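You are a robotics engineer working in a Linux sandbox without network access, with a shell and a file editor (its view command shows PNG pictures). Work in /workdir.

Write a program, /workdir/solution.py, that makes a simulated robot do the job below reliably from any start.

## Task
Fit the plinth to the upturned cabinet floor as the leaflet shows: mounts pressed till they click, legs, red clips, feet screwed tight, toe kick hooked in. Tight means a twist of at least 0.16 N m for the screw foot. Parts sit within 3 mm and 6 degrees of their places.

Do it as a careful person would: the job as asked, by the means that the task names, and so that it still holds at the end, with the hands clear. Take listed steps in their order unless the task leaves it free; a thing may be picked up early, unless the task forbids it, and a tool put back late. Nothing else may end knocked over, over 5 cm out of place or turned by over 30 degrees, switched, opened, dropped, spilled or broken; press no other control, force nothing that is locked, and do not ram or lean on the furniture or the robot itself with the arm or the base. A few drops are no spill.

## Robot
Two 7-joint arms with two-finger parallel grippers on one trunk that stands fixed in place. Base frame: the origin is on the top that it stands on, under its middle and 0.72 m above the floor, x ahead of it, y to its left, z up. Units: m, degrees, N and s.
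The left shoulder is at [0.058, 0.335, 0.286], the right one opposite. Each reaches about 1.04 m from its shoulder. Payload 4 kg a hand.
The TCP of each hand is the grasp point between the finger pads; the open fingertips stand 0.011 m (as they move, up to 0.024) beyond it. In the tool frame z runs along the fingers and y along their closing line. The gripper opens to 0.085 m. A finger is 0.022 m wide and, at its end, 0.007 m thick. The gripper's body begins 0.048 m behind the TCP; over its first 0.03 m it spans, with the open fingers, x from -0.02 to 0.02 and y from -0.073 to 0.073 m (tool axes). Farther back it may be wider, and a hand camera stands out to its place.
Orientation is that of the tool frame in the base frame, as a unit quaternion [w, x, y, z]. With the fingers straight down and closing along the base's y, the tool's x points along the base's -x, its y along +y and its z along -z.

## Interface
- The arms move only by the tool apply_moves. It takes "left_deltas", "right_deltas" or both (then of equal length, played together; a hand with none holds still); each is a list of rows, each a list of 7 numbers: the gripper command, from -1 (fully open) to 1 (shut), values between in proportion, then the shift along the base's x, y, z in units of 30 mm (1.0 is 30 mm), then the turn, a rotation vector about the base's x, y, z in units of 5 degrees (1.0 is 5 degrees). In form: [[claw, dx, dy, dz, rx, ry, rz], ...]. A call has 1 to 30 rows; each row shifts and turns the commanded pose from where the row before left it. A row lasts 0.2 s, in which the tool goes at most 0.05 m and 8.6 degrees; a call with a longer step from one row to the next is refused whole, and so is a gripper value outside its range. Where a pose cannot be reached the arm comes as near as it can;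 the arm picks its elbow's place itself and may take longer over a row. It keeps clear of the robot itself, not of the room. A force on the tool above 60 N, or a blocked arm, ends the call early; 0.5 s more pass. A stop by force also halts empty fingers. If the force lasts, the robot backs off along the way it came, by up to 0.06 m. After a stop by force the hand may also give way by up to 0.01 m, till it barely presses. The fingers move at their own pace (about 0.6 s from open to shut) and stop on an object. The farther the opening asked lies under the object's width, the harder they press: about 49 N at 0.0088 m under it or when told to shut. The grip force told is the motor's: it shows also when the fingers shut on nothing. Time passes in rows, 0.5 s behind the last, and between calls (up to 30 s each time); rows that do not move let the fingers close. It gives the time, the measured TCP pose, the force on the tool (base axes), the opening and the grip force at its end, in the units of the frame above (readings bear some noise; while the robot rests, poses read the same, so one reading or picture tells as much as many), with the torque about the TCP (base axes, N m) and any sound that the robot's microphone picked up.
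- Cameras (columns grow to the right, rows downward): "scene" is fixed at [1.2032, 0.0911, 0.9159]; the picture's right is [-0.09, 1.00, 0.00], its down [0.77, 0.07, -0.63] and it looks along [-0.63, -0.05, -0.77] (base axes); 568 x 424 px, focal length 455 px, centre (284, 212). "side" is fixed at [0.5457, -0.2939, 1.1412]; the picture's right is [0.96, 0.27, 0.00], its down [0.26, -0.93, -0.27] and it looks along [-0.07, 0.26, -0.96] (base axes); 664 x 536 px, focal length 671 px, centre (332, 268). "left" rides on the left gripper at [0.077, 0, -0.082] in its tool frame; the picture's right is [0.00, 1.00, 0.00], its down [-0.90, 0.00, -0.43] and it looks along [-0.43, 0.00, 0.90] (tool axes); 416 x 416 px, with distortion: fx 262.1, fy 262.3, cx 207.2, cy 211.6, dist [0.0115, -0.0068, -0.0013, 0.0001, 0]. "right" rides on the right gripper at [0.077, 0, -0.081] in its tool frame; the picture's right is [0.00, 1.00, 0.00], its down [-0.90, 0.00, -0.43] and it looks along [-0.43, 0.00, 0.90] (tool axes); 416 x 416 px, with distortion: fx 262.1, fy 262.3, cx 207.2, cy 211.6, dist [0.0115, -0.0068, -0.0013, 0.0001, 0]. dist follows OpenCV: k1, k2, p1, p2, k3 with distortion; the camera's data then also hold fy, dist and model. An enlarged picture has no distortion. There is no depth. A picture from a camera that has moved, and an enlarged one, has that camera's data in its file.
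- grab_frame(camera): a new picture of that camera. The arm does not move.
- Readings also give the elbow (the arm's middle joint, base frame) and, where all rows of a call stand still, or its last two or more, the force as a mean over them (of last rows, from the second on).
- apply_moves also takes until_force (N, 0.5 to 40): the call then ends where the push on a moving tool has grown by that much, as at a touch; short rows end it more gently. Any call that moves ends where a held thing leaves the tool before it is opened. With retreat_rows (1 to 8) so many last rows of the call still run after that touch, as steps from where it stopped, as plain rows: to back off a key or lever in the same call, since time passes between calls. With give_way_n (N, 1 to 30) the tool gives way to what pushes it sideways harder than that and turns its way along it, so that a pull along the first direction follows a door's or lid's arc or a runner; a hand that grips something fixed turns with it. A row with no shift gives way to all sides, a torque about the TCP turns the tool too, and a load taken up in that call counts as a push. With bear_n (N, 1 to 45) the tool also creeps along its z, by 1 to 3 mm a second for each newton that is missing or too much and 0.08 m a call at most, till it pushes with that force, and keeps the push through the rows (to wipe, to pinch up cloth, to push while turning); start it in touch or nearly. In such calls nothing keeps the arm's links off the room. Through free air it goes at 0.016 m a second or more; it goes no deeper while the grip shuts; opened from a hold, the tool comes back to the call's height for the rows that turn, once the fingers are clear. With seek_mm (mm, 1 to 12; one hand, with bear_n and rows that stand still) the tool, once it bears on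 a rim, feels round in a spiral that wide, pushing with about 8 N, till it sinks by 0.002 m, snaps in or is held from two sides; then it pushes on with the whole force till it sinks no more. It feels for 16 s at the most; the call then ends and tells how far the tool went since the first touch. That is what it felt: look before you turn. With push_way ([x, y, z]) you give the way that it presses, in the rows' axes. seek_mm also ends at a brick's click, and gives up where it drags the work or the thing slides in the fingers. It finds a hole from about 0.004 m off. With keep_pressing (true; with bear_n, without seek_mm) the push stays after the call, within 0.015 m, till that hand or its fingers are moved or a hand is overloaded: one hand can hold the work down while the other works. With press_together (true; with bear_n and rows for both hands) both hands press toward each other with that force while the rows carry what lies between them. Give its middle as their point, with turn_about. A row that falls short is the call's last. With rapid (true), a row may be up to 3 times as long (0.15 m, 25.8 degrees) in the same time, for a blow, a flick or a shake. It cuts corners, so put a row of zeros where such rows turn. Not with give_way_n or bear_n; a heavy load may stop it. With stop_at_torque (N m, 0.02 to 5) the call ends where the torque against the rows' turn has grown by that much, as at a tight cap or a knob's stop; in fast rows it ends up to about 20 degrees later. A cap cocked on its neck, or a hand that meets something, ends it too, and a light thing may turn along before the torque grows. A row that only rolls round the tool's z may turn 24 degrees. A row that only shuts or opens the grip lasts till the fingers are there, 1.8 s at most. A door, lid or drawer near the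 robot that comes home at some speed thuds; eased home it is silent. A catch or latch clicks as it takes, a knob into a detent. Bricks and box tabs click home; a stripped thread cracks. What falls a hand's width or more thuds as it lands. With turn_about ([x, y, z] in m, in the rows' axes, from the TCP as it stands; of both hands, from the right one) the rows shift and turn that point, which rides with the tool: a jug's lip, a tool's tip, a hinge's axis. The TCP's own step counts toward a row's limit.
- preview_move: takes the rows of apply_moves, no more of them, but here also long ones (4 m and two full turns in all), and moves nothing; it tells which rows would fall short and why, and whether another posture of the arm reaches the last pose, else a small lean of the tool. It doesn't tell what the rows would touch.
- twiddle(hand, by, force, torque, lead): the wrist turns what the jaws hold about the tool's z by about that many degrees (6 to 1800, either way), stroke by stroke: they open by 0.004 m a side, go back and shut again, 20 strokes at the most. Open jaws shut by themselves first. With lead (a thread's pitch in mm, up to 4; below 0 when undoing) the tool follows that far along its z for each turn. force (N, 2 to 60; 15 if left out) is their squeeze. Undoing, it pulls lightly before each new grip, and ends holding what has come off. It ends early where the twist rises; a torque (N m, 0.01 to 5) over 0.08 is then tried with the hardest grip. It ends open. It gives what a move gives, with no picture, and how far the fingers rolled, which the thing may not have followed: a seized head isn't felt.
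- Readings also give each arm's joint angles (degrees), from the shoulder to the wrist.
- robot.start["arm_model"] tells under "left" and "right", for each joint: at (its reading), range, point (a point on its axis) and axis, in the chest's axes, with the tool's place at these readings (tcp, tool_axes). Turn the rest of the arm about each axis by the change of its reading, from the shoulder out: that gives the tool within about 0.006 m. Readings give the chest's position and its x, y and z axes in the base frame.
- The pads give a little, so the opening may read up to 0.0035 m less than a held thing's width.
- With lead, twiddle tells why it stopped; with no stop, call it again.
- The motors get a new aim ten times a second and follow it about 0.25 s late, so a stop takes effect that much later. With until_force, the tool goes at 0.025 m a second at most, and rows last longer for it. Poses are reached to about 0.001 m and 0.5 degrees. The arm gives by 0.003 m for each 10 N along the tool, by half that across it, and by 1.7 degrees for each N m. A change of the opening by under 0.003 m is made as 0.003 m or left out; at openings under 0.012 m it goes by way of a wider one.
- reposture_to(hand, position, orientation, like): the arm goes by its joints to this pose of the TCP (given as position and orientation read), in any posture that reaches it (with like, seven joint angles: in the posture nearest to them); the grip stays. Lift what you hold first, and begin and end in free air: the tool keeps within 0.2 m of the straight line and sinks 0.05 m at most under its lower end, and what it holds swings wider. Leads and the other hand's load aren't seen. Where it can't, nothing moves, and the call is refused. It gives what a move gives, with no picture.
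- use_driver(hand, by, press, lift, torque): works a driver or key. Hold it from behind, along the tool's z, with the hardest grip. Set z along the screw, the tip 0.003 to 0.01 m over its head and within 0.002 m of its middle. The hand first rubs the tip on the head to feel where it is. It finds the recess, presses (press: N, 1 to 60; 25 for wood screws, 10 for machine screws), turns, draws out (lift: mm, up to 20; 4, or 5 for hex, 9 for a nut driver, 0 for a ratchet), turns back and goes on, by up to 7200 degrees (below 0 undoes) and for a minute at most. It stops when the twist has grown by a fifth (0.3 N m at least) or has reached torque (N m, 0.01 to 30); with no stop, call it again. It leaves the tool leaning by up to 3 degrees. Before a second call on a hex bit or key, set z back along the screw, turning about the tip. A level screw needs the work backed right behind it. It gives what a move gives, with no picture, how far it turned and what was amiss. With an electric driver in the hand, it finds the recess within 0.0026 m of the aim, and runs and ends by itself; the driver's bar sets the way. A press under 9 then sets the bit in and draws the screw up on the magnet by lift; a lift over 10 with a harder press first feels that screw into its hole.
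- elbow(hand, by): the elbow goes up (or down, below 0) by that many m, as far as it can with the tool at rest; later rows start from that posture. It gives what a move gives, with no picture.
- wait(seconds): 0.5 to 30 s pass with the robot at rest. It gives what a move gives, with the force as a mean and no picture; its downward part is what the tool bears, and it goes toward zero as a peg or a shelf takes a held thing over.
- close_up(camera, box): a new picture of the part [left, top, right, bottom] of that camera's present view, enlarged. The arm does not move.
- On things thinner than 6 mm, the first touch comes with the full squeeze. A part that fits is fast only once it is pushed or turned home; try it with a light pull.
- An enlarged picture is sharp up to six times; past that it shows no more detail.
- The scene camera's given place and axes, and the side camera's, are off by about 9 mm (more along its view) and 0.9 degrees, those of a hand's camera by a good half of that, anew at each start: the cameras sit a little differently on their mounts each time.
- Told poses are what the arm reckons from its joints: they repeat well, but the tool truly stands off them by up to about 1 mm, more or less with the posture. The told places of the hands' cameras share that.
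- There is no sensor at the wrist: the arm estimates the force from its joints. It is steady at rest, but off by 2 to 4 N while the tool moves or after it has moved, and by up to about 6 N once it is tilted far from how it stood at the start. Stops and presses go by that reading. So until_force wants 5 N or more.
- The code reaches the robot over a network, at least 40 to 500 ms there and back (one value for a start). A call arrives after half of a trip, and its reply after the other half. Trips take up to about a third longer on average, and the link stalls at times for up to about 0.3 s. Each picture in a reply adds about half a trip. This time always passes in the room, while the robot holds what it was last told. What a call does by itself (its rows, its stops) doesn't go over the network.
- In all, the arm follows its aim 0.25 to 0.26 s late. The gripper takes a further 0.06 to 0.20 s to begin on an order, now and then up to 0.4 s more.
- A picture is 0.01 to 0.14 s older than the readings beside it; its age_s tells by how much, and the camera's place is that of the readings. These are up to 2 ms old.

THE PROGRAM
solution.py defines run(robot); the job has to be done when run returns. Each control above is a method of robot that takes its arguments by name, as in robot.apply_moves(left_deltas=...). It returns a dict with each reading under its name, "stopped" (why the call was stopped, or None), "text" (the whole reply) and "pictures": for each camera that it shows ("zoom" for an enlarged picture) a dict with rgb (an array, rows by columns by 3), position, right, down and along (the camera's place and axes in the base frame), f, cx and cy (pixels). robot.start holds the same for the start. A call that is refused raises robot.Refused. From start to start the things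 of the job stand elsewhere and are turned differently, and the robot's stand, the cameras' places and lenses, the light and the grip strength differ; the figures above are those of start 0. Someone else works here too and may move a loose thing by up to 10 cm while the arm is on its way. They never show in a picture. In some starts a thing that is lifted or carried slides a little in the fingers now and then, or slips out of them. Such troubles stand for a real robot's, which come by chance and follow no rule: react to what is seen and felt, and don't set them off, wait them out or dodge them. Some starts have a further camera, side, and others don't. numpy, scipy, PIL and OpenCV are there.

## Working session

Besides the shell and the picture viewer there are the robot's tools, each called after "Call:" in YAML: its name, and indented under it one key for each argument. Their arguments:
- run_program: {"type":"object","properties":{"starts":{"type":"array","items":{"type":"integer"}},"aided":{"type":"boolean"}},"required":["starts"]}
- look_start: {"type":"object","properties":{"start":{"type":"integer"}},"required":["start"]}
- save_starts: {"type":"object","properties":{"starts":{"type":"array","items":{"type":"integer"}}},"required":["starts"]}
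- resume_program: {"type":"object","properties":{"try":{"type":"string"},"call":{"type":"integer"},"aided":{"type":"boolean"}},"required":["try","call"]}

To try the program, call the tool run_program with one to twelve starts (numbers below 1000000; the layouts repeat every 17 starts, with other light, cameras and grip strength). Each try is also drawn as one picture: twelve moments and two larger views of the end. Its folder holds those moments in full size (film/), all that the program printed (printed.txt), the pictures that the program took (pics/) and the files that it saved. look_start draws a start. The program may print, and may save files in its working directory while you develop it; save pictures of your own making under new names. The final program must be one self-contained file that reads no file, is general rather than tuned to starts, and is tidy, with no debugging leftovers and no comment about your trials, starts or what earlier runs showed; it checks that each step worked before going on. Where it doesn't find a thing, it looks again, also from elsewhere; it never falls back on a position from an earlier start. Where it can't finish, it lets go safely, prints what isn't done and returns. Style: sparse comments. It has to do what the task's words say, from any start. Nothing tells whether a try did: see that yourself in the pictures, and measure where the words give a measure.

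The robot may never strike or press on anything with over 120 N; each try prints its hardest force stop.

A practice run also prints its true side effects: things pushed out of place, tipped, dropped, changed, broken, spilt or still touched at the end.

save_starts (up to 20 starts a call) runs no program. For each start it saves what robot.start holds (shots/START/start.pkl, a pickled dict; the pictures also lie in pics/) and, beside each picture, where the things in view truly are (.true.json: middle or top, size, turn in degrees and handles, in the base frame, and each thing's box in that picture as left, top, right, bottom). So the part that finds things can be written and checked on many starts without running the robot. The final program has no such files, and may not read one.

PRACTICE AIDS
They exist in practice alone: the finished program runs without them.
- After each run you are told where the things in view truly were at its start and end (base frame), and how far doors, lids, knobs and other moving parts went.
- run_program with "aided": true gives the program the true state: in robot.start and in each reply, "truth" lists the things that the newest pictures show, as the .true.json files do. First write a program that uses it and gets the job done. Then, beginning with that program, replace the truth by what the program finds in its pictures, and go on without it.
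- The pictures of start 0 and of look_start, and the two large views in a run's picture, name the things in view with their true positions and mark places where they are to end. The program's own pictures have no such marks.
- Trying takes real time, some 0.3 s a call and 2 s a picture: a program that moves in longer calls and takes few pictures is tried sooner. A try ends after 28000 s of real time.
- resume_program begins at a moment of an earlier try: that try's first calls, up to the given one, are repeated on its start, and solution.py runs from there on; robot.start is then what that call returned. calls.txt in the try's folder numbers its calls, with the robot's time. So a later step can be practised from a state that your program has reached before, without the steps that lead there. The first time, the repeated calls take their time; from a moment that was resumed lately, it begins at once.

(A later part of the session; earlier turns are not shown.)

```bash
cd /workdir && cat src/g_arm.py src/h_floor.py
```

```text
# ---------------------------------------------------------------- cameras and arms

def camera_pose(picture):
    axes = np.column_stack([picture[k] for k in ("right", "down", "along")])
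    return pose(picture["position"], Rotation.from_matrix(axes).as_matrix())


class Camera:
    """A fixed camera, or one on an arm; mount is its pose as measured. A dazzled one shows edges but no colours."""

    def __init__(self, rig, name, arm=None):
        picture = rig.robot.start["pictures"][name]
        self.rig, self.name, self.arm = rig, name, arm
        self.told = inv(arm.T) @ camera_pose(picture) if arm else camera_pose(picture)
        self.mount = self.told
        self.f, self.centre = picture["f"], np.array([picture["cx"], picture["cy"]])
        self.size = np.array(picture["rgb"].shape[1::-1])
        self.dazzled = np.median(picture["rgb"]) > 220

    def enlarge(self, low, high):
        box = [int(v) for v in (*low, *high)]
        return self.rig.call("close_up", camera=self.name, box=box)["pictures"]["zoom"]

    def view(self, picture):
        tool = np.eye(4)
        if self.arm:
            tool = pose(self.arm.T[:3, 3], camera_pose(picture)[:3, :3] @ self.told[:3, :3].T)
        view = View(picture, self, tool)
        view.hands = [(hand(arm.width).shape, arm.T) for arm in self.rig.arms]
        view.links = np.vstack([spheres for arm in self.rig.arms for spheres in arm.links(arm.q)[:2]])
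        return view

    def close_up(self, points):
        """A picture enlarged to just hold the points."""
        q = place(inv((self.arm.T if self.arm else np.eye(4)) @ self.mount), points)
        pixels = self.f * q[:, :2] / np.maximum(q[:, 2:], 0.02) + self.centre
        low, high = np.clip(pixels.min(0), 0, self.size), np.clip(pixels.max(0), 0, self.size)
        side = int(np.clip(1.1 * (high - low).max() + 16, 80, self.size.min()))
        low = np.clip((low + high - side) // 2, 0, self.size - side)
        return self.view(self.enlarge(low, low + side))

    def panorama(self, tiles=2):
        """The whole view, put together from enlarged tiles."""
        size, span = self.size * tiles, self.size // tiles + 4
        whole = {"f": self.f * tiles, "cx": self.centre[0] * tiles, "cy": self.centre[1] * tiles}
        rgb = np.zeros((size[1], size[0], 3), np.uint8)
        for cell in itertools.product(range(tiles), repeat=2):
            low = np.array(cell) * (self.size - span) // (tiles - 1)
            tile = self.enlarge(low, low + span)
            s = whole["f"] / tile["f"]
            warp = np.array([[s, 0, whole["cx"] - 0.5 - s * (tile["cx"] - 0.5)],
                             [0, s, whole["cy"] - 0.5 - s * (tile["cy"] - 0.5)]])
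            (u0, v0), (u1, v1) = np.array(cell) * self.size, (np.array(cell) + 1) * self.size
            rgb[v0:v1, u0:u1] = cv2.warpAffine(tile["rgb"], warp, tuple(size), flags=cv2.INTER_CUBIC,
                                               borderMode=cv2.BORDER_REPLICATE)[v0:v1, u0:u1]
        return self.view({**tile, **whole, "rgb": rgb})


class Arm(Chain):
    LEVERS = np.radians([0.8, 0.8, 0.6, 0.6, 0.35, 0.35, 0.17])

    def __init__(self, rig, side):
        start = rig.robot.start
        points = start["arm_model"][side]["point"]
        super().__init__(np.add(start["chest position"], (*points[0][:2], points[1][2])))
        self.rig, self.side = rig, side
        self.load = self.grip = self.held = None
        self.read(start)
        self.claw, self.aim = -1.0, self.T
        self.camera = Camera(rig, side, self)
        column = np.array([rod(50, 0, 335, *self.shoulder[:2] / MM)])
        self.column = Body(column, shape=outline(column))

    def read(self, reply):
        if f"{self.side}_position" in reply:
            w, x, y, z = reply[f"{self.side}_orientation"]
            self.T = pose(reply[f"{self.side}_position"], Rotation.from_quat([x, y, z, w]).as_matrix())
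            self.q = self.signs * reply[f"{self.side}_joint angles"]
            self.width = reply[f"{self.side}_grip_width"]
            self.force = np.array(reply[f"{self.side}_wrist_force"])
            if self.load:
                self.load.T = self.T @ self.grip

    @property
    def holding(self):
        return self.load is not None and abs(self.width - self.held) < 0.004 + 0.1 * self.held

    @property
    def other(self):
        return next(arm for arm in self.rig.arms if arm is not self)

    # ---- where the arm has room

    def links(self, q):
        """Spheres along the upper arm, those beyond it up to the gripper, and the tool pose."""
        elbow, wrist, T = self.forward(q)

        def along(a, b, shares, r):
            centres = a[..., None, :] + np.array(shares)[:, None] * (b - a)[..., None, :]
            return np.concatenate([centres, np.full(centres.shape[:-1] + (1,), r)], -1)

        upper = along(self.shoulder + 0 * elbow, elbow, np.linspace(0.2, 1, 8), 0.062)
        lower = np.concatenate([along(elbow, wrist, np.linspace(0.15, 1, 7), 0.056),
                                along(wrist, T[..., :3, 3], (0.13, 0.26, 0.39, 0.5), 0.052)], -2)
        return upper, lower, T

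    def bodies(self, q=None):
        """This arm as an obstacle."""
        upper, lower, T = self.links(self.q if q is None else q)
        spheres = np.vstack([upper, lower])
        return [Body(np.column_stack([spheres[:, :3], np.zeros((len(spheres), 4)), spheres[:, 3] + 0.01])),
                Body(hand(self.width).solids, T)] + ([Body(self.load.solids, T @ self.grip)] if self.load else [])

    def link_room(self, q, bodies):
        upper, lower, T = self.links(q)
        fist = carried(T, np.array([(0, 0, -0.08, 0.07), (0.07, 0, -0.1, 0.03), (0.05, 0, -0.17, 0.045)]))
        far = np.concatenate([lower[..., 4:, :], fist], -2)
        fold = np.linalg.norm(far[..., None, :3] - upper[..., None, :5, :3], axis=-1) - far[..., 3:] - 0.062
        return np.minimum.reduce([clearance(bodies, np.concatenate([upper, lower], -2)) - 0.005,
                                  clearance([self.column], lower) - 0.005, fold.min((-1, -2))])

    def room(self, q, bodies):
        """The least gap of the arm, as it is gripping now, in each posture."""
        spheres = hand(self.width).balls
        if self.load:
            spheres = np.vstack([spheres, carried(self.grip, self.load.kind.balls)])
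        return np.minimum(self.link_room(q, bodies),
                          clearance(bodies + [self.column], carried(self.forward(q)[2], spheres)))

    def posture(self, poses, bodies, near=None):
        """Cost and joint angles of the best posture that goes through these tool poses in a row."""
        q, strain = self.postures(np.asarray(poses))
        cost = strain.max(0) + np.where((abs(np.diff(q, axis=0)) < 45).all((0, 2)), 0, np.inf)
        if near is not None:
            cost = cost + np.nan_to_num(abs(q[0] - near).max(-1)) / 150
        some = np.flatnonzero(np.isfinite(cost))
        if not len(some):
            return np.inf, None
        cost = cost[some] + cramp(self.link_room(q[:, some], bodies).min(0), 0.025)
        return cost.min(), q[0, some[cost.argmin()]] if np.isfinite(cost.min()) else None

    def toll(self, a, b, bodies):
        """The cost of going straight between two postures: inf if not clear. A load is best kept low and inland."""
        steps = int(np.linalg.norm((b - a) * self.LEVERS) / 0.012) + 3
        q = np.linspace(a, b, steps)
        gaps = self.room(q, bodies)
        T = self.forward(q)[2]
        tips = (T @ self.grip if self.load else T)[:, :3, 3]
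        leeway = 0.25 * np.linalg.norm(tips - tips[[0, -1], None], axis=-1)
        needed = np.minimum((gaps[[0, -1], None] + leeway).min(0), 0.02) - 0.002
        lowest = np.minimum((tips[[0, -1], 2, None] + leeway).min(0), 0.09 if self.load else 0.13) - 0.012
        if (gaps < needed).any() or (tips[:, 2] < lowest).any():
            return np.inf
        if not self.load:
            return 0.0
        inland = (place(inv(self.rig.jig), tips)[:, :2] - BENCH[0]).min(1)
        if inland.min() < min(inland[0], inland[-1], 0.11) - 0.02:
            return np.inf
        return duration(a, b) * np.mean(30 * np.maximum(tips[:, 2] - 0.1, 0) + 30 * np.maximum(0.18 - inland, 0))

    def nearest(self, T, q):
        """The posture for a tool pose that is most like another; that one if there is none."""
        options, strain = self.postures(T)
        cost = strain + np.nan_to_num(abs(options - q).max(-1)) / 10
        return options[cost.argmin()] if np.isfinite(cost.min()) else q

    def waypoints(self, goal):
        """Postures along the tool's straight way to the goal, over it, and nearer to the shoulder."""
        nodes, line = [], np.linspace(self.q, goal, 4)
        tools = self.forward(line)[2]
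        moves = [rise * Z for rise in (0.04, 0.1, 0.2)]
        if self.load:
            moves += [rise * Z + aside * self.rig.jig[:3, 1] for rise in (0, 0.02, 0.06) for aside in (0, 0.06)]
        for q, T, p in zip(line, tools, np.linspace(tools[0, :3, 3], tools[-1, :3, 3], 4)):
            nodes += [self.nearest(pose(p + move, T[:3, :3]), q) for move in moves]
        for q, T in zip(line[[0, -1]], tools[[0, -1]]):
            for p in np.linspace(T[:3, 3], self.shoulder * (1, 0.3, 1) + 0.4 * X, 4)[1:]:
                q = self.nearest(pose(p, T[:3, :3]), q)
                nodes.append(q)
        return nodes

    def route(self, goal, bodies):
        """Postures to go through on the way to the goal, or None."""
        toll = functools.cache(lambda i, k: self.toll(nodes[i], nodes[k], bodies))
        nodes = [self.q, goal]
        if toll(0, 1) < 2:
            return [goal]
        nodes += self.waypoints(goal)
        random = np.random.default_rng(self.rig.calls)
        for extra in (0, 60, 150):
            fresh = self.q + random.uniform(0, 1, (extra, 1)) * (goal - self.q)
            fresh += random.normal((0, -15, 0, 0, 0, 0, 0), (20, 20, 20, 20, 20, 20, 45), (extra, 7))
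            nodes += list(fresh[np.isfinite(self.strain(fresh))])
            q = np.array(nodes)
            times = duration(q[:, None], q) + 4 * np.maximum(self.forward(q)[2][:, 2, 3] - 0.2, 0)
            way = shortest(times, toll, {1, *np.flatnonzero(self.room(q, bodies) > 0.012)})
            if way:
                return q[way[1:]]
        return None

    # ---- moving

    def rows(self, rows, end, **options):
        """Plays rows that take the commanded pose to the end; tells why they stopped early, if they did."""
        rows = [[self.claw, *map(float, row)] for row in rows]
        reply = self.rig.call("apply_moves", **{f"{self.side}_deltas": rows}, **options)
        self.aim = self.T if reply["stopped"] else end
        return self.checked(reply)["stopped"]

    def checked(self, reply):
        if self.load and not self.holding:
            raise Trouble(f"the {self.load.kind.name} slipped out of the {self.side} hand")
        return reply

    def slide(self, T, pace=0.04, **options):
        """A straight move, by so much a row."""
        shift, spin = T[:3, 3] - self.aim[:3, 3], rotvec(T[:3, :3] @ self.aim[:3, :3].T)
        count = int(np.clip(np.ceil(max(np.linalg.norm(shift) / pace, np.linalg.norm(spin) / 6)), 1, 30))
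        return self.rows([np.r_[shift / 0.03, spin / 5] / count] * count, T, **options)

    def settle(self):
        """Comes to rest in free air, and takes note if the tool stands off its aim."""
        self.checked(self.rig.call("wait", seconds=0.5))
        if np.linalg.norm(self.T[:3, 3] - self.aim[:3, 3]) > 0.7 * MM or np.linalg.norm(
                rotvec(self.T[:3, :3] @ self.aim[:3, :3].T)) > 0.3:
            self.aim = self.T

    def jaws(self, width):
        self.claw = float(np.clip(1 - 2 * width / FULL_OPEN, -1, 1))
        self.rows([np.zeros(6)], self.aim)

    def swing(self, start, goal):
        """Goes straight by the joints, in pieces that are short enough for the robot to accept."""
        way = self.forward(np.linspace(start, goal, 15))[2]
        p = way[:, :3, 3]
        stray = np.linalg.norm(p - np.linspace(p[0], p[-1], 15), axis=1).max()
        reply = None
        if stray < 0.16 and p[:, 2].min() > min(p[0, 2], p[-1, 2]) - 0.035:
            x, y, z, w = Rotation.from_matrix(way[-1, :3, :3]).as_quat().tolist()
            with contextlib.suppress(Trouble):
                reply = self.rig.call("reposture_to", hand=self.side, position=p[-1].tolist(),
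                                      orientation=[w, x, y, z], like=(goal * self.signs).tolist())
        if reply:
            self.aim = self.T if reply["stopped"] else way[-1]
            stopped = self.checked(reply)["stopped"]
        elif abs(goal - start).max() < 12:
            stopped = self.slide(way[-1], pace=0.02)
        else:
            self.swing(start, (start + goal) / 2)
            return self.swing((start + goal) / 2, goal)
        if stopped:
            raise Trouble(f"the {self.side} arm was stopped on its way: {stopped}")

    def go(self, goal):
        way = self.route(goal, self.rig.obstacles(self) + self.other.bodies())
        if way is None:
            raise Trouble(f"no clear way for the {self.side} arm")
        for q in way:
            self.swing(self.q, q)
        self.settle()

    def park(self):
        """Out to its own side, clear of the work and of the other arm."""
        home = pose(self.shoulder + (0.32, 0.24 * self.out, 0.13), turn(Z, 180 + 35 * self.out) @ DOWN)
        if np.linalg.norm(self.T[:3, 3] - home[:3, 3]) > 0.02:
            options = [(*self.posture([home @ pose(R=turn(Z, a))], self.rig.obstacles(self), self.q), a)
                       for a in range(-120, 121, 30)]
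            self.go(min(options, key=lambda option: option[0] + abs(option[2]) / 200)[1])


def duration(a, b):
    return abs(a - b).max(-1) / 20 + 1.5


def shortest(times, toll, usable):
    """The cheapest way from node 0 to node 1, or None; each step's toll is worked out only when it matters."""
    queue, done = [(0.0, 0.0, True, [0])], set()
    while queue:
        bound, spent, paid, way = heapq.heappop(queue)
        if way[-1] in done or np.isinf(bound):
            continue
        if not paid:
            heapq.heappush(queue, (bound + toll(*way[-2:]), spent + toll(*way[-2:]), True, way))
        elif way[-1] == 1:
            return way
        else:
            done.add(way[-1])
            for k in usable - done:
                cost = spent + times[way[-1], k]
                heapq.heappush(queue, (cost + times[k, 1] * (k != 1), cost, False, way + [k]))
    return None


def cramp(gap, wanted):
    """The cost of a gap that is smaller than wanted."""
    return np.where(gap > 0, 3 * np.maximum(1 - gap / wanted, 0) ** 2, np.inf)


def ranked(bounds, weigh, most=None):
    """Options from the cheapest up; weigh(k) gives (cost, plan), and the cost is never under bounds[k]."""
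    waiting = []
    for k in np.argsort(bounds, kind="stable")[:np.isfinite(bounds).sum()][:most]:
        while waiting and waiting[0][0] <= bounds[k] + 0.1:
            yield heapq.heappop(waiting)[::2]
        cost, plan = weigh(k)
        if np.isfinite(cost):
            heapq.heappush(waiting, (cost, k, plan))
    yield from (option[::2] for option in sorted(waiting))


def least(*options):
    return min(options, key=lambda option: option[0])


def cheapest(bounds, weigh, most=None):
    return next(ranked(bounds, weigh, most), (np.inf, None))


class Rig:
    """The robot and what is known of the things round it."""

    def __init__(self, robot):
        self.robot = robot
        self.calls = self.rested = 0
        self.heard = []
        self.arms = [Arm(self, side) for side in ("left", "right")]
        fixed = [Camera(self, name) for name in ("scene", "side") if name in robot.start["pictures"]]
        self.fixed = [camera for camera in fixed if not camera.dazzled]
        mast = np.array([rod(48, 0, 70), rod(32, 70, 90), slab(-102, 69, -26, 26, 84, 112), rod(22, 110, 1200)])
        self.mast = Body(mast + (0, 0, 0, 0, 0, 0, 0, 0.004), shape=outline(mast))
        self.behind = [Body([slab(-600, 0, -22, 22, 110, 1200)]), Body([slab(-900, -350, -1500, 1500, 0, 1500)])]
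        self.fixtures = [Body([slab(150, 1500, -1000, 1000, 0, 200)])]
        self.jig = None
        self.parts = []
        self.failures = []

    def call(self, name, **arguments):
        try:
            reply = getattr(self.robot, name)(**arguments)
        except self.robot.Refused as refusal:
            raise Trouble(f"{name} was refused: {refusal}") from None
        finally:
            self.calls += 1
        for arm in self.arms:
            arm.read(reply)
        if reply.get("heard"):
            self.heard.append(str(reply["heard"]))
        return reply

    def obstacles(self, arm=None, but=()):
        spared = (*but, *(one.load for one in self.arms))
        columns = [one.column for one in self.arms if one is not arm]
        return self.fixtures + [self.mast] + self.behind + columns + [part for part in self.parts if part not in spared]

    def shunned(self, arm, tools):
        """A cost for poor sight, and for tool poses that are like those in which this arm has failed."""
        cost = np.full(len(tools), 3.0 * arm.camera.dazzled)
        for one, T in self.failures:
            alike = np.sum(tools[:, :3, :3] * T[:3, :3], (1, 2)) > 1 + 2 * np.cos(np.radians(25))
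            cost += 2.0 * (one is arm) * (alike & (np.linalg.norm(tools[:, :3, 3] - T[:3, 3], axis=1) < 0.02))
        return cost

    def known(self, but=()):
        """The things that may hide a part."""
        bodies = self.fixtures + [self.mast] + [arm.column for arm in self.arms] + self.parts
        return [body for body in bodies if body.shape and body not in but]

    def viewpoint(self, arm, spots, distance, earlier):
        """The cost and posture for seeing the spots well, and otherwise than the earlier views."""
        middle = spots.mean(0)
        ways = np.array([turn(Z, a) @ turn(Y, b) @ Z for b in (12, 27, 42, 57) for a in range(0, 360, 30)])
        busy = arm.other.bodies() if arm.other.load else []
        eyes = middle + distance * ways
        lines = np.linspace(spots, eyes[:, None], 12, axis=2)[:, :, 1:]
        blockers = [(body.shape, body.T) for body in self.known() if not isinstance(body, Part) or body.kind is KICK]
        hidden = np.mean([hidden_from(eye, spots, blockers) for eye in eyes] | (
            clearance(busy[:2], np.pad(lines, [(0, 0)] * 3 + [(0, 1)])) < 0), 1)
        for view in earlier:
            hidden += np.maximum(1 - angle(ways, view.eye - middle) / 45, 0) ** 2
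        aimed = np.array([pose(middle + distance * way, align(Z, way) @ turn(Z, roll) @ DOWN @ turn(X, -9))
                          for way in ways for roll in range(0, 360, 30)])
        tools = aimed @ inv(arm.camera.mount)
        bounds = 12 * np.repeat(hidden, 12) + (angle(tools[:, :3, 2], -Z) / 40) ** 2
        for view in earlier:
            if view.camera is arm.camera:
                bounds += np.maximum(1 - angle(tools[:, :3, 0], view.tool[:3, 0]) / 90, 0) ** 2 * 3
        bodies = self.obstacles(arm) + busy

        def weigh(k):
            cost, q = arm.posture([tools[k]], bodies, arm.q)
            return cost + bounds[k] + (0 if q is None else cramp(arm.room(q, bodies) - 0.01, 0.02)), q

        bounds += 20 * arm.camera.dazzled
        return cheapest(bounds + arm.postures(tools)[1].min(-1), weigh, 400)

    def look(self, spots, distance, earlier=(), arms=None, tiles=2):
        """A new view of the spots by whichever hand's camera gets there best."""
        options = [(*self.viewpoint(arm, spots, distance, earlier), arm) for arm in arms or self.arms if not arm.load]
        cost, q, arm = least(*options)
        if not np.isfinite(cost):
            raise Trouble("no place to look from")
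        if not arm.other.load:
            arm.other.park()
        arm.go(q)
        if arm.claw > -1:
            arm.jaws(FULL_OPEN)
        return arm.camera.panorama(tiles) if tiles > 1 else arm.camera.close_up(spots)
# ---------------------------------------------------------------- the floor, and the cameras measured by it

def grid(xs, ys, z=0.0):
    x, y = np.meshgrid(xs, ys)
    return np.stack([x, y, np.full(x.shape, z)], -1)


def dark_spots(view, middle, reach):
    """Round dark spots of a hole's size in the plane of the floor."""
    steps = np.arange(-reach, reach, MM)
    plane = grid(middle[0] + steps, middle[1] + steps, FLOOR_TOP)
    pixels = view.project(plane)
    grey = view.sample(pixels).mean(2)
    ground = cv2.medianBlur(grey.astype(np.uint8), 21) + 1.0
    dark = 1 - grey / ground
    inside = ((pixels > 4) & (pixels < view.size - 5)).all(-1)
    _, _, stats, centres = cv2.connectedComponentsWithStats(((dark > 0.33) & inside).astype(np.uint8))
    spots = []
    for (_, _, w, h, area), centre in zip(stats[1:], centres[1:]):
        u, v = centre.round().astype(int)
        if 25 < area < 95 and max(w, h) < 14 and area > 0.55 * w * h and 9 < min(u, v) and max(u, v) < len(steps) - 10:
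            patch = np.s_[v - 9:v + 10, u - 9:u + 10]
            radius = np.linalg.norm(plane[patch] - plane[v, u], axis=-1)
            if inside[patch].all() and dark[patch][radius > 0.008].max() < 0.25:
                weight = np.clip(dark[patch] / dark[patch].max() - 0.25, 0, 0.4) * (radius < 0.008)
                spots.append(np.tensordot(weight, plane[patch], 2) / weight.sum())
    return np.reshape(spots, (-1, 3))


def match_holes(spots, near=None, slack=0.0):
    """The floor's pose that puts most holes on spots, and the pairs (hole, spot)."""
    best = (0, None, [])
    spans = np.linalg.norm(spots[:, None] - spots, axis=-1)
    for a, b in itertools.combinations(range(len(HOLES)), 2):
        span = np.linalg.norm(HOLES[b] - HOLES[a])
        for i, j in np.argwhere(abs(spans - span) < 0.002 + 0.07 * span):
            R = turn(Z, heading(spots[j] - spots[i]) - heading(HOLES[b] - HOLES[a]))
            T = pose((spots[i] + spots[j] - R @ (HOLES[a] + HOLES[b])) / 2, R)
            if near is not None and (angle(R[:, 0], near[:3, 0]) > 5
                                     or np.linalg.norm(T[:3, 3] - near[:3, 3]) > slack):
                continue
            holes = spots[i] + (HOLES - HOLES[a]) @ R.T * spans[i, j] / span
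            misses = np.linalg.norm(holes[:, None] - spots, axis=-1)
            merit = np.maximum(1 - (misses.min(1) / 0.008) ** 2, 0).sum()
            if merit > best[0]:
                best = merit, T, [(k, misses[k].argmin()) for k in np.flatnonzero(misses.min(1) < 0.007)]
    return best[1:]


def find_floor(view):
    """The jig's pose, or None; the holes lie nearer to the floor's back edge than to its front."""
    T, pairs = match_holes(dark_spots(view, (0.55, 0), 0.55))
    if len(pairs) < 6:
        return None

    def colours(T, ys):
        points = place(T, grid(np.r_[-150:-115:5, 120:155:5] * MM, np.multiply(ys, MM), FLOOR_TOP).reshape(-1, 3))
        return np.log(view.sample(view.project(points)) + 5)

    middle = np.median(colours(T, (-10, 10, 30)), 0)
    options = T, T @ pose((0, 0.02, 0), turn(Z, 180))
    return min(options, key=lambda T: np.linalg.norm(colours(T, (-98, -94, -90)) - middle, axis=1).mean())


def calibrate(views, jig):
    """Fits the jig's pose and the cameras' mounts to the holes; gives the pose and each view's count."""
    return adjust(views, adjust(views, jig, 0.09, 6)[0], 0.015, 3)


def adjust(views, jig, slack, fewest):
    cameras = list(dict.fromkeys(view.camera for view in views))
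    sightings = []
    for view in views:
        spots = dark_spots(view, jig[:3, 3], 0.17 + slack)
        pairs = match_holes(spots, jig, slack)[1] if len(spots) else []
        holes, found = np.array(pairs if len(pairs) >= fewest else np.zeros((0, 2)), int).T
        sightings.append((HOLES[holes], (view.project(spots[found]) - view.centre) / view.f))

    spread = np.array([(5, 5, 5, 0.6, 0.6, 0.6)] * len(cameras) + [(0.4, 0.4, 0.4, 0.12, 0.12, 0.12)] * len(views))
    tools = np.array([view.tool for view in views])
    told = np.array([camera.told for camera in cameras])
    which = [cameras.index(view.camera) for view in views]

    def unpack(x):
        """The jig, the mounts and each view's pose; the arm stands off its readings a little in each."""
        offsets = x[3:].reshape(-1, 6) * spread
        errors = pose(offsets[:, :3] * MM, Rotation.from_rotvec(offsets[:, 3:], degrees=True).as_matrix())
        mounts = told @ errors[:len(cameras)]
        return jig @ pose((*x[:2] * MM, 0), turn(Z, x[2])), mounts, tools @ errors[len(cameras):] @ mounts[which]

    def misses(x):
        T, _, eyes = unpack(x)
        found = [x[:3] / 1000, x[3:]]
        for view, seen, (holes, rays) in zip(views, inv(eyes) @ T, sightings):
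            q = place(seen, holes)
            found.append((q[:, :2] - rays * q[:, 2:]).ravel() / MM / (0.06 if view.camera.arm else 0.15))
        return np.concatenate(found)

    x = least_squares(misses, np.zeros(3 + spread.size), method="lm").x
    T, mounts, eyes = unpack(least_squares(misses, x, loss="soft_l1", f_scale=2, x_scale="jac", max_nfev=60).x)
    for camera, mount in zip(cameras, mounts):
        camera.mount = mount
    for view, eye in zip(views, eyes):
        view.T = eye
    return T, [len(holes) for holes, _ in sightings]
```

```bash
cd /workdir && cat src/i_find.py src/j_plan.py
```

```text
# ---------------------------------------------------------------- finding things by their colour and outline

def best(options):
    return max(options, key=lambda option: option[0])


def support(jig, points):
    """The height of the jig or the bench under each point."""
    over = (abs(place(inv(jig), points)[..., None, :2] - JIG[:, :2]) < JIG[:, 3:5]).all(-1)
    return (over * (JIG[:, 2] + JIG[:, 5])).max(-1)


def balance(views, jig):
    """Notes for each camera how the jig's brown board looks in it."""
    points = place(jig, grid(np.arange(-0.43, 0.43, 0.01), np.arange(-0.13, 0.15, 0.01), 0.014).reshape(-1, 3))
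    points = points[support(jig, points) < 0.015]
    for camera in {view.camera for view in views}:
        colours = [view.sample(view.project(points))[view.shows(points)] for view in views if view.camera is camera]
        camera.board = np.median(np.log(np.concatenate(colours) + 4), 0)


class Search:
    """Views in which the known things are masked, so that what is left of a colour is a part."""

    def __init__(self, views, jig, known):
        self.views, self.jig = views, jig
        self.ground = Body(JIG, jig, JIG_SHAPE)
        self.known, self.clear, self.plain = [], {}, {}
        for view in views:
            self.clear[view] = np.full(view.size[::-1], 255, np.uint8)
            u, v = (np.arange(0, n, 4) + 1.5 for n in view.size)
            under = place(inv(jig), view.on_plane(grid(u, v)[..., :2], 0))[..., :2]
            bench = ((under > BENCH[0]) & (under < BENCH[1])).all(-1)
            self.plain[view] = cv2.resize(np.where(bench, 255, 50).astype(np.uint8), tuple(view.size))
            for shape, T in view.hands:
                self.mask(view, shape, T, 0.003)
            for *centre, r in view.links[view.depth(view.links[:, :3]) > 0.1]:
                cv2.circle(self.clear[view], view.project(np.array(centre)).astype(int),
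                           int(r * view.f / view.depth(np.array(centre))), 0, -1)
        for body in known:
            self.add(body)

    def mask(self, view, shape, T, rim):
        covered = np.zeros_like(self.clear[view])
        view.paint(covered, shape, T, 1)
        side = 1 + 2 * round(rim * view.f / max(view.depth(T[:3, 3]), 0.1))
        self.clear[view][cv2.dilate(covered, np.ones((side, side))) > 0] = 0

    def add(self, body):
        self.known.append(body)
        for view in self.views:
            self.mask(view, body.shape, body.T, 0.001 if isinstance(body, Part) else 0.003)

    @property
    def blockers(self):
        return [(body.shape, body.T) for body in self.known + [self.ground]]

    def evidence(self, view, colour, points):
        """For and against the colour at each point (1 to -1), and how well the view can tell."""
        uv = view.project(points)
        clear = view.sample(uv, self.clear[view]) / 255 * view.frames(points)
        votes = view.sample(uv, view.colours[colour]) / 127.5 - 1
        return clear * np.where(votes > 0, votes * view.sample(uv, self.plain[view]) / 255, votes), clear

    def seed(self, kind, heights, low, high, spent):
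        """The place between two corners where most views agree on the kind's colour, or None."""
        flat = place(self.jig, grid(*[np.arange(a, b, 0.004) for a, b in zip(low, high)]))
        options = [(0.06 * 0.003 / kind.grain, None)]
        for height in heights:
            points = flat + (support(self.jig, flat) + height)[..., None] * Z
            votes, clear = np.moveaxis([self.evidence(view, kind.colour, points) for view in self.views], 1, 0)
            agreed = np.clip((votes.sum(0) + np.minimum(votes, 0).sum(0) - 0.9) / (clear.sum(0) / 2 + 0.1), 0, 1)
            for point in spent:
                agreed[np.linalg.norm(points - point, axis=-1) < 0.7 * kind.shape.radius] = 0
            for body in self.known:
                agreed[agreed > 0] *= distance(body.solids, place(inv(body.T), points[agreed > 0])) > 0.003
            agreed = cv2.GaussianBlur(agreed, (0, 0), 1100 * kind.grain)
            options.append((agreed.max(), points.reshape(-1, 3)[agreed.argmax()]))
        return best(options)[1]

    def nearest(self, kind, middle):
        """The few views that show most of the kind's colour round the middle."""
        disc = kind.shape.radius * grid(*[np.linspace(-0.5, 0.5, 11)] * 2).reshape(-1, 3)
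        worth = {view: np.maximum(self.evidence(view, kind.colour, middle + disc @ align(Z, middle - view.eye).T)[0], 0)
                 .mean() / np.sqrt(np.linalg.norm(middle - view.eye)) for view in self.views}
        return sorted((view for view in worth if worth[view] > 0.3 * max(worth.values())), key=worth.get)[-5:]

    def guesses(self, kind, middle, views, count=9, reach=9):
        """The poses near the middle whose outlines best cover the colour in all views."""
        steps = np.arange(-reach, reach + 1)
        moves = np.array(list(itertools.product(steps, repeat=3)))
        moves = moves[np.linalg.norm(moves, axis=1) <= reach]
        half = int(1.1 * kind.shape.radius / kind.grain) + 1
        side, total = 2 * half + 1, np.zeros((len(kind.attitudes), len(moves)), np.float32)
        skin = (kind.shape.skin[0] / kind.grain - 0.45 * unit(kind.shape.skin[1])).astype(np.float32)
        fine = (np.arange(3 * (side + 2 * reach)) - 1) / 3 - half - reach
        for view in views:
            R = align(Z, middle - view.eye)
            votes, clear = self.evidence(view, kind.colour, middle + kind.grain * grid(fine, fine) @ R.T)
            patch = cv2.resize((votes - 0.05 * (1 - clear)).astype(np.float32), (side + 2 * reach,) * 2,
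                               interpolation=cv2.INTER_AREA)
            windows = np.lib.stride_tricks.sliding_window_view(patch, (side, side)).reshape(-1, side * side)
            du, dv = np.round(moves @ R[:, :2]).astype(int).T + reach
            for k in range(0, len(total), 200):
                x, y, z = np.moveaxis((R.T @ kind.attitudes[k:k + 200]).astype(np.float32) @ skin.T, 1, 0)
                scale = 1 / (1 + z * np.float32(kind.grain / np.linalg.norm(middle - view.eye)))
                u, v = (np.clip(w * scale + (half + 0.5), 0, side - 1).astype(np.int32) for w in (x, y))
                outlines = np.zeros((len(x), side * side), np.float32)
                np.put_along_axis(outlines, v * side + u, 1, 1)
                total[k:k + 200] += (outlines @ windows.T)[:, dv * len(steps) + du]
        level = support(self.jig, middle + kind.shape.radius * grid((-0.6, 0, 0.6), (-0.6, 0, 0.6))).max()
        lowest = (kind.attitudes[:, 2] @ kind.shape.corners.T).min(1)[:, None] + middle[2] + kind.grain * steps
        aloft = np.where(lowest < -1.5 * kind.grain, np.inf, np.clip((lowest - level) / kind.grain - 1, 0, 3))
        for row, fines in zip(total, 0.1 * (abs(total.max()) + 1e-9) * aloft):
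            row -= fines[moves[:, 2] + reach]
        order = np.argsort(-total.max(1))
        tilts = np.digitize(angle(kind.attitudes[order, :, 2], Z), (12, 45, 80, 100, 168))
        found = []
        for k in [*order[np.unique(tilts, return_index=True)[1]], *order[:300]]:
            T = pose(middle + kind.grain * moves[total[k].argmax()], kind.attitudes[k])
            if len(found) < count and all(kind.apart(T, other)[1] > 25 for other in found):
                found.append(T)
        return found

    def borders(self, colour, view, points, along, out, reach):
        """Looks across the outline for where the colour ends."""
        offsets = np.linspace(-reach, reach, 21)
        votes, _ = self.evidence(view, colour, points[:, None] + offsets[:, None] * out[:, None])
        inside = np.cumsum(votes - 0.5 * offsets / reach, 1)
        step = inside.argmax(1)
        sure = np.clip(2 * inside.max(1) - inside[:, -1] - 6, 0, 10) / 10
        return out, -(offsets[step] + reach / 20), sure * out.any(1) / (1 + (1.5 * offsets[step] / reach) ** 2)

    def traced(self, kind, T, views):
        """For each edge point in sight: how surely it is there, whether it is on the outline, how long it looks."""
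        rows = [np.zeros((3, 0))]
        for view in views:
            points, along, out = in_sight(kind.shape, T, view, self.blockers)
            if len(points) > 3:
                slack = kind.grain / 8 + 0.6 * view.depth(T[:3, 3]) / view.f
                _, misfit, weight = view.edges(points, along, 2 * slack)
                length = np.linalg.norm(np.cross(along, unit(points - view.eye)), axis=1)
                rows.append([weight * np.exp(-(misfit / slack) ** 2), out.any(1), length])
        return np.hstack(rows)

    def judge(self, kind, T, views):
        """Merit of a pose, the shares of its colour and outline that are there, and the views' worth."""
        shape, (points, areas) = kind.shape, kind.shape.skin
        gain = seen = worth = 0.0
        for view in views:
            eye = place(inv(T), view.eye)
            shown = np.maximum(np.einsum("ni,ni->n", unit(eye - points), areas), 0)
            shown[shown > 0] *= ~shape.covers(eye, points[shown > 0])
            votes, clear = self.evidence(view, kind.colour, place(T, points))
            open_air = shown * ~hidden_from(view.eye, place(T, points), [(JIG_SHAPE, self.jig)])
            gain, seen = gain + open_air @ (votes * kind.signs), seen + open_air @ clear
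            worth += open_air @ clear / shown.sum()
        found, outer, length = self.traced(kind, T, views)
        edges = (found - 0.25).sum() * shape.spacing * kind.grain / 2
        return gain + edges, gain / max(seen, 1e-9), found @ (outer * length) / max(outer @ length, 1), worth

    def gap(self, kind, T):
        """How far a pose floats over all that could bear it, or sinks into the board or the bench."""
        points = place(T, kind.shape.corners)
        spheres = np.column_stack([points, np.zeros(len(points))])
        sunk = -distance(JIG[1:2], place(inv(self.jig), points)).min()
        return max(clearance(self.known + [self.ground], spheres), -points[:, 2].min(), 2 * sunk)

    def weigh(self, kind, T, views):
        merit = self.judge(kind, T, views)[0]
        doubt = 0 if kind is LEAFLET else np.clip(self.gap(kind, T) / kind.grain - 1, 0, 5) / 10
        return merit - doubt * abs(merit), kind, T

    def settle(self, kind, T, views):
        """The merit, kind and pose after fitting to the colour and then to the edges."""
        scale, wide = kind.grain / 0.003, kind in (LEAFLET, KICK)
        stiffness = firm((300, 300, 0.1), (0.05, 0.05, 100)) if wide else None
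        for reaches in ((10, 8, 6), (4, 3)):
            if wide:
                level = np.median(support(self.jig, place(T, kind.balls[:, :3]))) if kind is KICK else 0.006
                T = shifted(T, (level - place(T, kind.shape.corners)[:, 2].min()) * Z)
            T = fit(kind.shape, T, views, self.blockers, np.multiply(reaches, scale), stiffness,
                    functools.partial(self.borders, kind.colour))
        up = max((*T[:3, :3].T, *-T[:3, :3].T), key=lambda axis: axis[2])
        starts = [T] + [pose(T[:3, 3], align(up, Z) @ T[:3, :3])] * bool(2 < angle(up, Z) < 20)
        reaches = np.multiply((3, 2, 1.5, 1, 0.7), scale ** 0.7)
        fits = (fit(kind.shape, T, views, self.blockers, reaches, stiffness) for T in starts)
        return best(self.weigh(kind, T, views) for T in fits)

    def identify(self, kinds, middle):
        views = self.nearest(kinds[0], middle)
        options = [self.settle(kind, T, self.views if kind is KICK else views)
                   for kind in kinds for T in self.guesses(kind, middle, views)]
        _, kind, T = best(options)
        for twins in kind.twins:
            options = [self.weigh(kind, fit(kind.shape, T @ twin, self.views, self.blockers), self.views)
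                       for twin in (np.eye(4), *twins)]
            T = best(options)[2]
        return kind, T

    def parts(self, kinds, heights, low=BENCH[0], high=(0.64, 0.4), most=14):
        """All parts of these kinds, which share a colour."""
        found, spent = [], []
        while len(found) < most and len(spent) < 6:
            middle = self.seed(kinds[0], heights, low, high, spent)
            if middle is None:
                break
            kind, T = self.identify(kinds, middle)
            _, colour, outline, worth = self.judge(kind, T, self.views)
            if colour > (0.2 if kind is LEAFLET else 0.4) and outline > 0.4 and worth > 0.9:
                found.append(Part(kind, T))
                self.add(found[-1])
            else:
                spent.append(middle)
        return found

    def refits(self, kind, T, stiffness):
        """Two fits of a part that should be near T: by its edges, and by its colour first."""
        scale = (kind.grain / 0.003) ** 0.5
        rough = fit(kind.shape, T, self.views, self.blockers, np.multiply((7, 5, 4, 3), scale), stiffness,
                    functools.partial(self.borders, kind.colour))
        reaches = np.multiply((2.5, 1.5, 1, 1, 0.6, 0.5), scale)
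        return [kind.nearest(fit(kind.shape, start, self.views, self.blockers, reaches, stiffness), T)
                for start in (T, rough)]

    def follow(self, kind, T, stiffness):
        """The pose of a part that should be near T, or None if it is not there, and the views' worth."""
        fits = self.refits(kind, T, stiffness)
        _, colour, outline, worth, found = best((*self.judge(kind, one, self.views), one) for one in fits)
        dazzled = any(view.camera.dazzled for view in self.views)
        return found if outline > 0.4 and (dazzled or outline + colour / 2 > 0.68) else None, worth

    def heaps(self, colour, cell=0.016):
        """A mound over each wide patch of this colour on the bench: for a rag, which has no fixed shape."""
        flat = grid(*[np.arange(a - 0.05, b - 0.1, cell) for a, b in BENCH.T], 0.012)
        votes = sum(self.evidence(view, colour, place(self.jig, flat + offset))[0]
                    for view in self.views for offset in cell / 4 * np.array([X, -X, Y, -Y]))
        count, labels, stats, _ = cv2.connectedComponentsWithStats((votes > 1).astype(np.uint8))
        patches = np.zeros(labels.shape, np.uint8)
        for k in range(1, count):
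            if stats[k, cv2.CC_STAT_AREA] * cell ** 2 > 0.008:
                cv2.fillConvexPoly(patches, cv2.convexHull(np.argwhere(labels == k)[:, ::-1]), 1)
        tops = np.minimum(1.7 * cell * cv2.distanceTransform(patches, cv2.DIST_L2, 3), 0.15)
        columns = [(x, y, top / 2, cell / 2, cell / 2, top / 2, 0, 0)
                   for (x, y, _), top in zip(flat[tops > 0], tops[tops > 0])]
        return [Body(columns, self.jig)] if columns else []


def easel(sheet):
    """The leaflet's stand, behind and under its sheet."""
    solids = np.array([slab(-212, 212, -76, 120, 0, 4), slab(-212, 212, 5, 120, 0, 130)])
    return Body(solids, pose(sheet[:3, 3] * (1, 1, 0), turn(Z, heading(sheet[:3, 0]))), outline(solids))
# ---------------------------------------------------------------- choosing grasps

BACK = 0.08
STEEPEST = {MOUNT: 33, LEG: 63, CLIP: 33, FOOT: 12, KICK: 18}
RESTING, HANDING = 7, 10
CATCH = 180
SCREWED = 0.011
RESTS = np.array([(0, y, FLOOR_TOP) for y in (0.01, 0.07, -0.05)])


class Seat:
    """Where a part goes and how far it slides in, with the seats under it and the mouth of their parts (mm)."""

    def __init__(self, kind, T, depth=0, bases=(), mouth=(0, 0, 0), hover=45):
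        self.kind, self.T, self.bases, self.mouth = kind, T, bases, np.multiply(mouth, MM)
        self.depth, self.hover = depth * MM, (depth + hover) * MM
        self.part, self.done, self.unthreaded = None, False, False

    def holds(self, part):
        """Whether the part is in this seat; a foot may be screwed on by any amount."""
        sunk = np.clip(part.T[2, 3] - self.T[2, 3], -SCREWED * (self.kind is FOOT), 0)
        return self.kind.near(part.T, shifted(self.T, sunk * Z), 4, 6)

    def fill(self, part):
        self.part, part.seated, self.done, self.unthreaded = part, True, self.kind is not FOOT, False

    def empty(self):
        part, self.part, self.done = self.part, None, False
        part.seated = False
        return part


def backed(tools, by=BACK):
    return tools @ pose(-by * Z)


def lift(part):
    return max(0.05, (0.2 if part.kind is KICK else 0.095) - part.T[2, 3])


def tilt(tools):
    return angle(tools[..., :3, 2], -Z)


def peeping(tool, hover):
    """Over the tool's place, and a little aside so that the camera sees past the held part."""
    return shifted(tool, hover * Z - 0.025 * unit(tool[:3, 0] * (1, 1, 0)))


def crowding(tool, width, bodies, spare, rise=0.0):
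    """The cost of narrow gaps as the hand comes in along its axis, spare wider a side, and goes up shut."""
    coming = carried(np.array([backed(tool, by) for by in (0, 0.02, 0.045, BACK)]), hand(width + 2 * spare).balls)
    going = carried(shifted(tool, np.arange(0, rise + 0.001, 0.025)[:, None] * Z), hand(width).balls)
    return cramp(clearance(bodies, np.vstack([*coming, *going]), 0.005), 0.005)


def reaching(arm, tools, cost):
    """Adds the arm's least strain in each pose to the cost."""
    cost = cost.copy()
    k = np.flatnonzero(np.isfinite(cost))
    if len(k):
        cost[k] += arm.postures(tools[k])[1].min(-1)
    return cost


class Planner:
    """Finds ways to bring a part of one kind to an open seat: at once, by a rest, or by the other hand."""

    def __init__(self, rig, kind, seats, moving=()):
        self.rig, self.kind, self.known = rig, kind, {}
        self.bodies = {arm: rig.obstacles(arm, moving) for arm in rig.arms}
        self.parts = [part for part in rig.obstacles(None, moving) if isinstance(part, Part)]
        self.seats = self.free(seats, kind.turns, [part for part in self.parts if not part.seated])
        self.rests = self.spots(np.eye(3), kind.shape.corners[:, 2].min(), kind.turns)
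        self.bounds = np.minimum(*(self.leaning(kind.grasps[0], resting) for resting in (False, True)))

    def spots(self, R, low, spins):
        """Free places on the middle of the floor for a part that reaches so low in this attitude."""
        hover = 115 if self.kind is KICK else 45
        rests = [Seat(self.kind, self.rig.jig @ pose(rest - low * Z, turn(Z, a) @ R), hover=hover)
                 for rest in RESTS for a in range(0, 360 // len(spins), 30)]
        return self.free(rests, spins, self.parts)

    def free(self, seats, spins, parts):
        return [(seat, seat.T @ spin) for seat in seats
                if clearance(parts, carried(seat.T, self.kind.balls)) > 0.002 for spin in spins]

    def leaning(self, tools, resting):
        """The cost of setting a part down with a slanted hand; each rest makes the next one dearer."""
        steepest, detour = (70, RESTING + 2 * self.rig.rested) if resting else (STEEPEST[self.kind], 0)
        return np.where(tilt(tools) < steepest, 2 * (tilt(tools) / max(steepest, 30)) ** 2, np.inf) + detour

    def put(self, arm, grasp, width, ways):
        """The cost, then the seat or rest, the part's pose there and the posture over it."""
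        resting = ways is not self.seats
        tools = np.reshape([goal @ grasp for _, goal in ways], (-1, 4, 4))
        cost = self.leaning(tools, resting) + self.rig.shunned(arm, tools)

        def weigh(k):
            tool, hover = tools[k], ways[k][0].hover
            narrow = crowding(tool, width, self.bodies[arm], 0.005, hover)
            hovering = carried(peeping(tool, hover), hand(width).balls)
            if np.isinf(narrow) or clearance(self.bodies[arm], hovering) < 0.005:
                return np.inf, None
            rolls = range(0, CATCH + 1, 30) if self.kind is FOOT and not resting else [0]
            more, q = arm.posture([peeping(tool, hover), backed(tool), *(tool @ pose(R=turn(Z, a)) for a in rolls)],
                                  self.bodies[arm], arm.q)
            return cost[k] + narrow + more, (*ways[k], q)

        return cheapest(reaching(arm, tools, cost), weigh)

    def upright(self, arm, grasp, width):
        """Puts the part on a seat or else on a rest."""
        found = self.put(arm, grasp, width, self.seats)
        return found if found[0] < RESTING else least(found, self.put(arm, grasp, width, self.rests))

    def anyhow(self, arm):
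        """Puts the held part on a rest whichever way up it is, with the hand upright."""
        grasp, R = inv(arm.grip), DOWN @ arm.grip[:3, :3]
        low = min((self.kind.shape.corners @ R[2]).min(), R[2] @ grasp[:3, 3] - fingertip(arm.held) - 0.004)
        return self.put(arm, grasp, arm.held, self.spots(R, low, [np.eye(4)]))

    def putting(self, arm, g):
        """The cost of setting the part down upright by one of the kind's grasps."""
        if (arm, g) not in self.known:
            self.known[arm, g] = self.upright(arm, *(column[g] for column in self.kind.grasps[:2]))[0]
        return self.known[arm, g]

    def takings(self, arm, grasp, width):
        """The grasps and widths by which the other hand could take the part over, the best first."""
        grasps, widths, costs = self.kind.grasps
        aloft = pose(2 * Z)
        theirs = (self.kind.turns[:, None] @ grasps).reshape(-1, 4, 4)
        holder = [Body(hand(width + 2 * spare).solids, aloft @ backed(grasp, by))
                  for spare, by in ((0, 0), (0.005, 0), (0.005, 0.03))]
        apart = np.where(angle(theirs[:, :3, 2], grasp[:3, 2]) > 55, HANDING, np.inf)

        def weigh(k):
            g = k % len(grasps)
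            cost = apart[k] + costs[g] + crowding(aloft @ theirs[k], widths[g], holder, 0.006)
            return cost + (self.putting(arm.other, g) if np.isfinite(cost) else 0), (theirs[k], widths[g])

        return ranked(apart + np.tile(costs + self.bounds, len(self.kind.turns)), weigh)

    def pick(self, parts):
        """The cost, then the best part, arm, tool pose, grasp, width, spare opening and posture to begin with."""
        grasps, widths, costs = self.kind.grasps
        ahead = np.minimum(self.bounds, HANDING + 1)

        @functools.cache
        def onward(arm, g):
            cost = self.putting(arm, g)
            if cost > HANDING + 1:
                cost = min(cost, next(self.takings(arm, grasps[g], widths[g]), [np.inf])[0])
            return cost

        def weigh(k):
            _, cost, part, arm, tool, g, spare = options[k]
            cost += crowding(tool, widths[g], self.rig.obstacles(arm, [part]), spare, lift(part))
            if spare > 0.02:
                cost += cramp(clearance([part], carried(tool, hand(FULL_OPEN).balls)), 0.005)
            if np.isinf(cost):
                return np.inf, None
            for by, more in ((BACK, 0), (BACK / 2, 1)):
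                poses = backed(tool, by), tool, shifted(tool, lift(part) * Z)
                strain, q = arm.posture(poses, self.rig.obstacles(arm), arm.q)
                if q is not None:
                    return cost + more + strain + onward(arm, g), (part, arm, tool, grasps[g], widths[g], spare, q)
            return np.inf, None

        found = (np.inf, None)
        for spare, twist, extra in ((0.009, 0, 0), (0.004, 0, 3), (0.03, 22, 14), (0.03, -22, 14),
                                    (0.03, 42, 17), (0.03, -42, 17)):
            options = []
            for part, arm in itertools.product(parts, self.rig.arms) if extra + 1 < found[0] else ():
                spun = pose(part.T[:3, 3], turn(Z, twist) @ part.T[:3, :3])
                tools = (spun @ self.kind.turns[:, None] @ grasps).reshape(-1, 4, 4)
                some = np.flatnonzero(tilt(tools) < 72)
                tools, g = tools[some], some % len(grasps)
                cost = extra + costs[g] + (tilt(tools) / 50) ** 2 + self.rig.shunned(arm, tools)
                bounds = reaching(arm, tools, cost + ahead[g])
                options += [(bounds[k], cost[k], part, arm, tools[k], g[k], spare)
                            for k in np.flatnonzero(bounds < found[0])]
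            found = least(found, cheapest([option[0] for option in options], weigh))
        return found

    def meeting(self, arm):
        """The cost of a hand-over, then the other hand's grasp and width, and both arms' postures."""
        grasp = inv(arm.grip)
        found = (np.inf, None)
        for cost, (theirs, width) in itertools.islice(self.takings(arm, grasp, arm.held), 4):
            across = align(grasp[:3, 2] - theirs[:3, 2], -arm.out * Y)
            poses = np.array([pose(place(self.rig.jig, (0, 0.02, z)), turn(Z, a) @ turn(X, b) @ turn(Y, c) @ across)
                              for z in (0.19, 0.25, 0.32) for a in (0, -30, 30) for b in (0, -30, 30)
                              for c in range(0, 360, 30)])
            costs = cost + 15 * (poses[:, 2, 3] - 0.19) + self.rig.shunned(arm, poses @ grasp)

            def weigh(k):
                mine, other = poses[k] @ grasp, poses[k] @ theirs
                gap = min(clearance(self.bodies[arm], np.vstack([
                    carried(mine, hand(arm.held).balls), carried(poses[k], self.kind.balls)])),
                    clearance(self.bodies[arm.other], carried(other, hand(width + 0.012).balls)))
                first, q = arm.posture([mine, backed(mine)], self.bodies[arm], arm.q)
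                if q is None:
                    return np.inf, None
                second, p = arm.other.posture([backed(other), other], self.bodies[arm.other] + arm.bodies(q)[:1],
                                              arm.other.q)
                return costs[k] + cramp(gap - 0.01, 0.02) + first + second, (theirs, width, q, p)

            bounds = reaching(arm, poses @ grasp, reaching(arm.other, poses @ theirs, costs))
            found = least(found, cheapest(bounds, weigh))
        return found


def screwing(rig, foot):
    """The cost, then the arm, tool pose and posture for turning a foot from above."""
    tools = pose(foot.T[:3, 3] + (0.001 + fingertip(0.042)) * Z, turn(Z, np.arange(0, 360, 15)) @ DOWN)
    options = [(np.inf, None)]
    for arm in rig.arms:
        for tool, cost in zip(tools, rig.shunned(arm, tools)):
            strain, q = arm.posture([backed(tool), tool, tool @ pose(R=turn(Z, 40))], rig.obstacles(arm), arm.q)
            if q is not None:
                options.append((cost + strain + ((q[6] + 45) / 45) ** 2, (arm, tool, q)))
    return least(*options)
```

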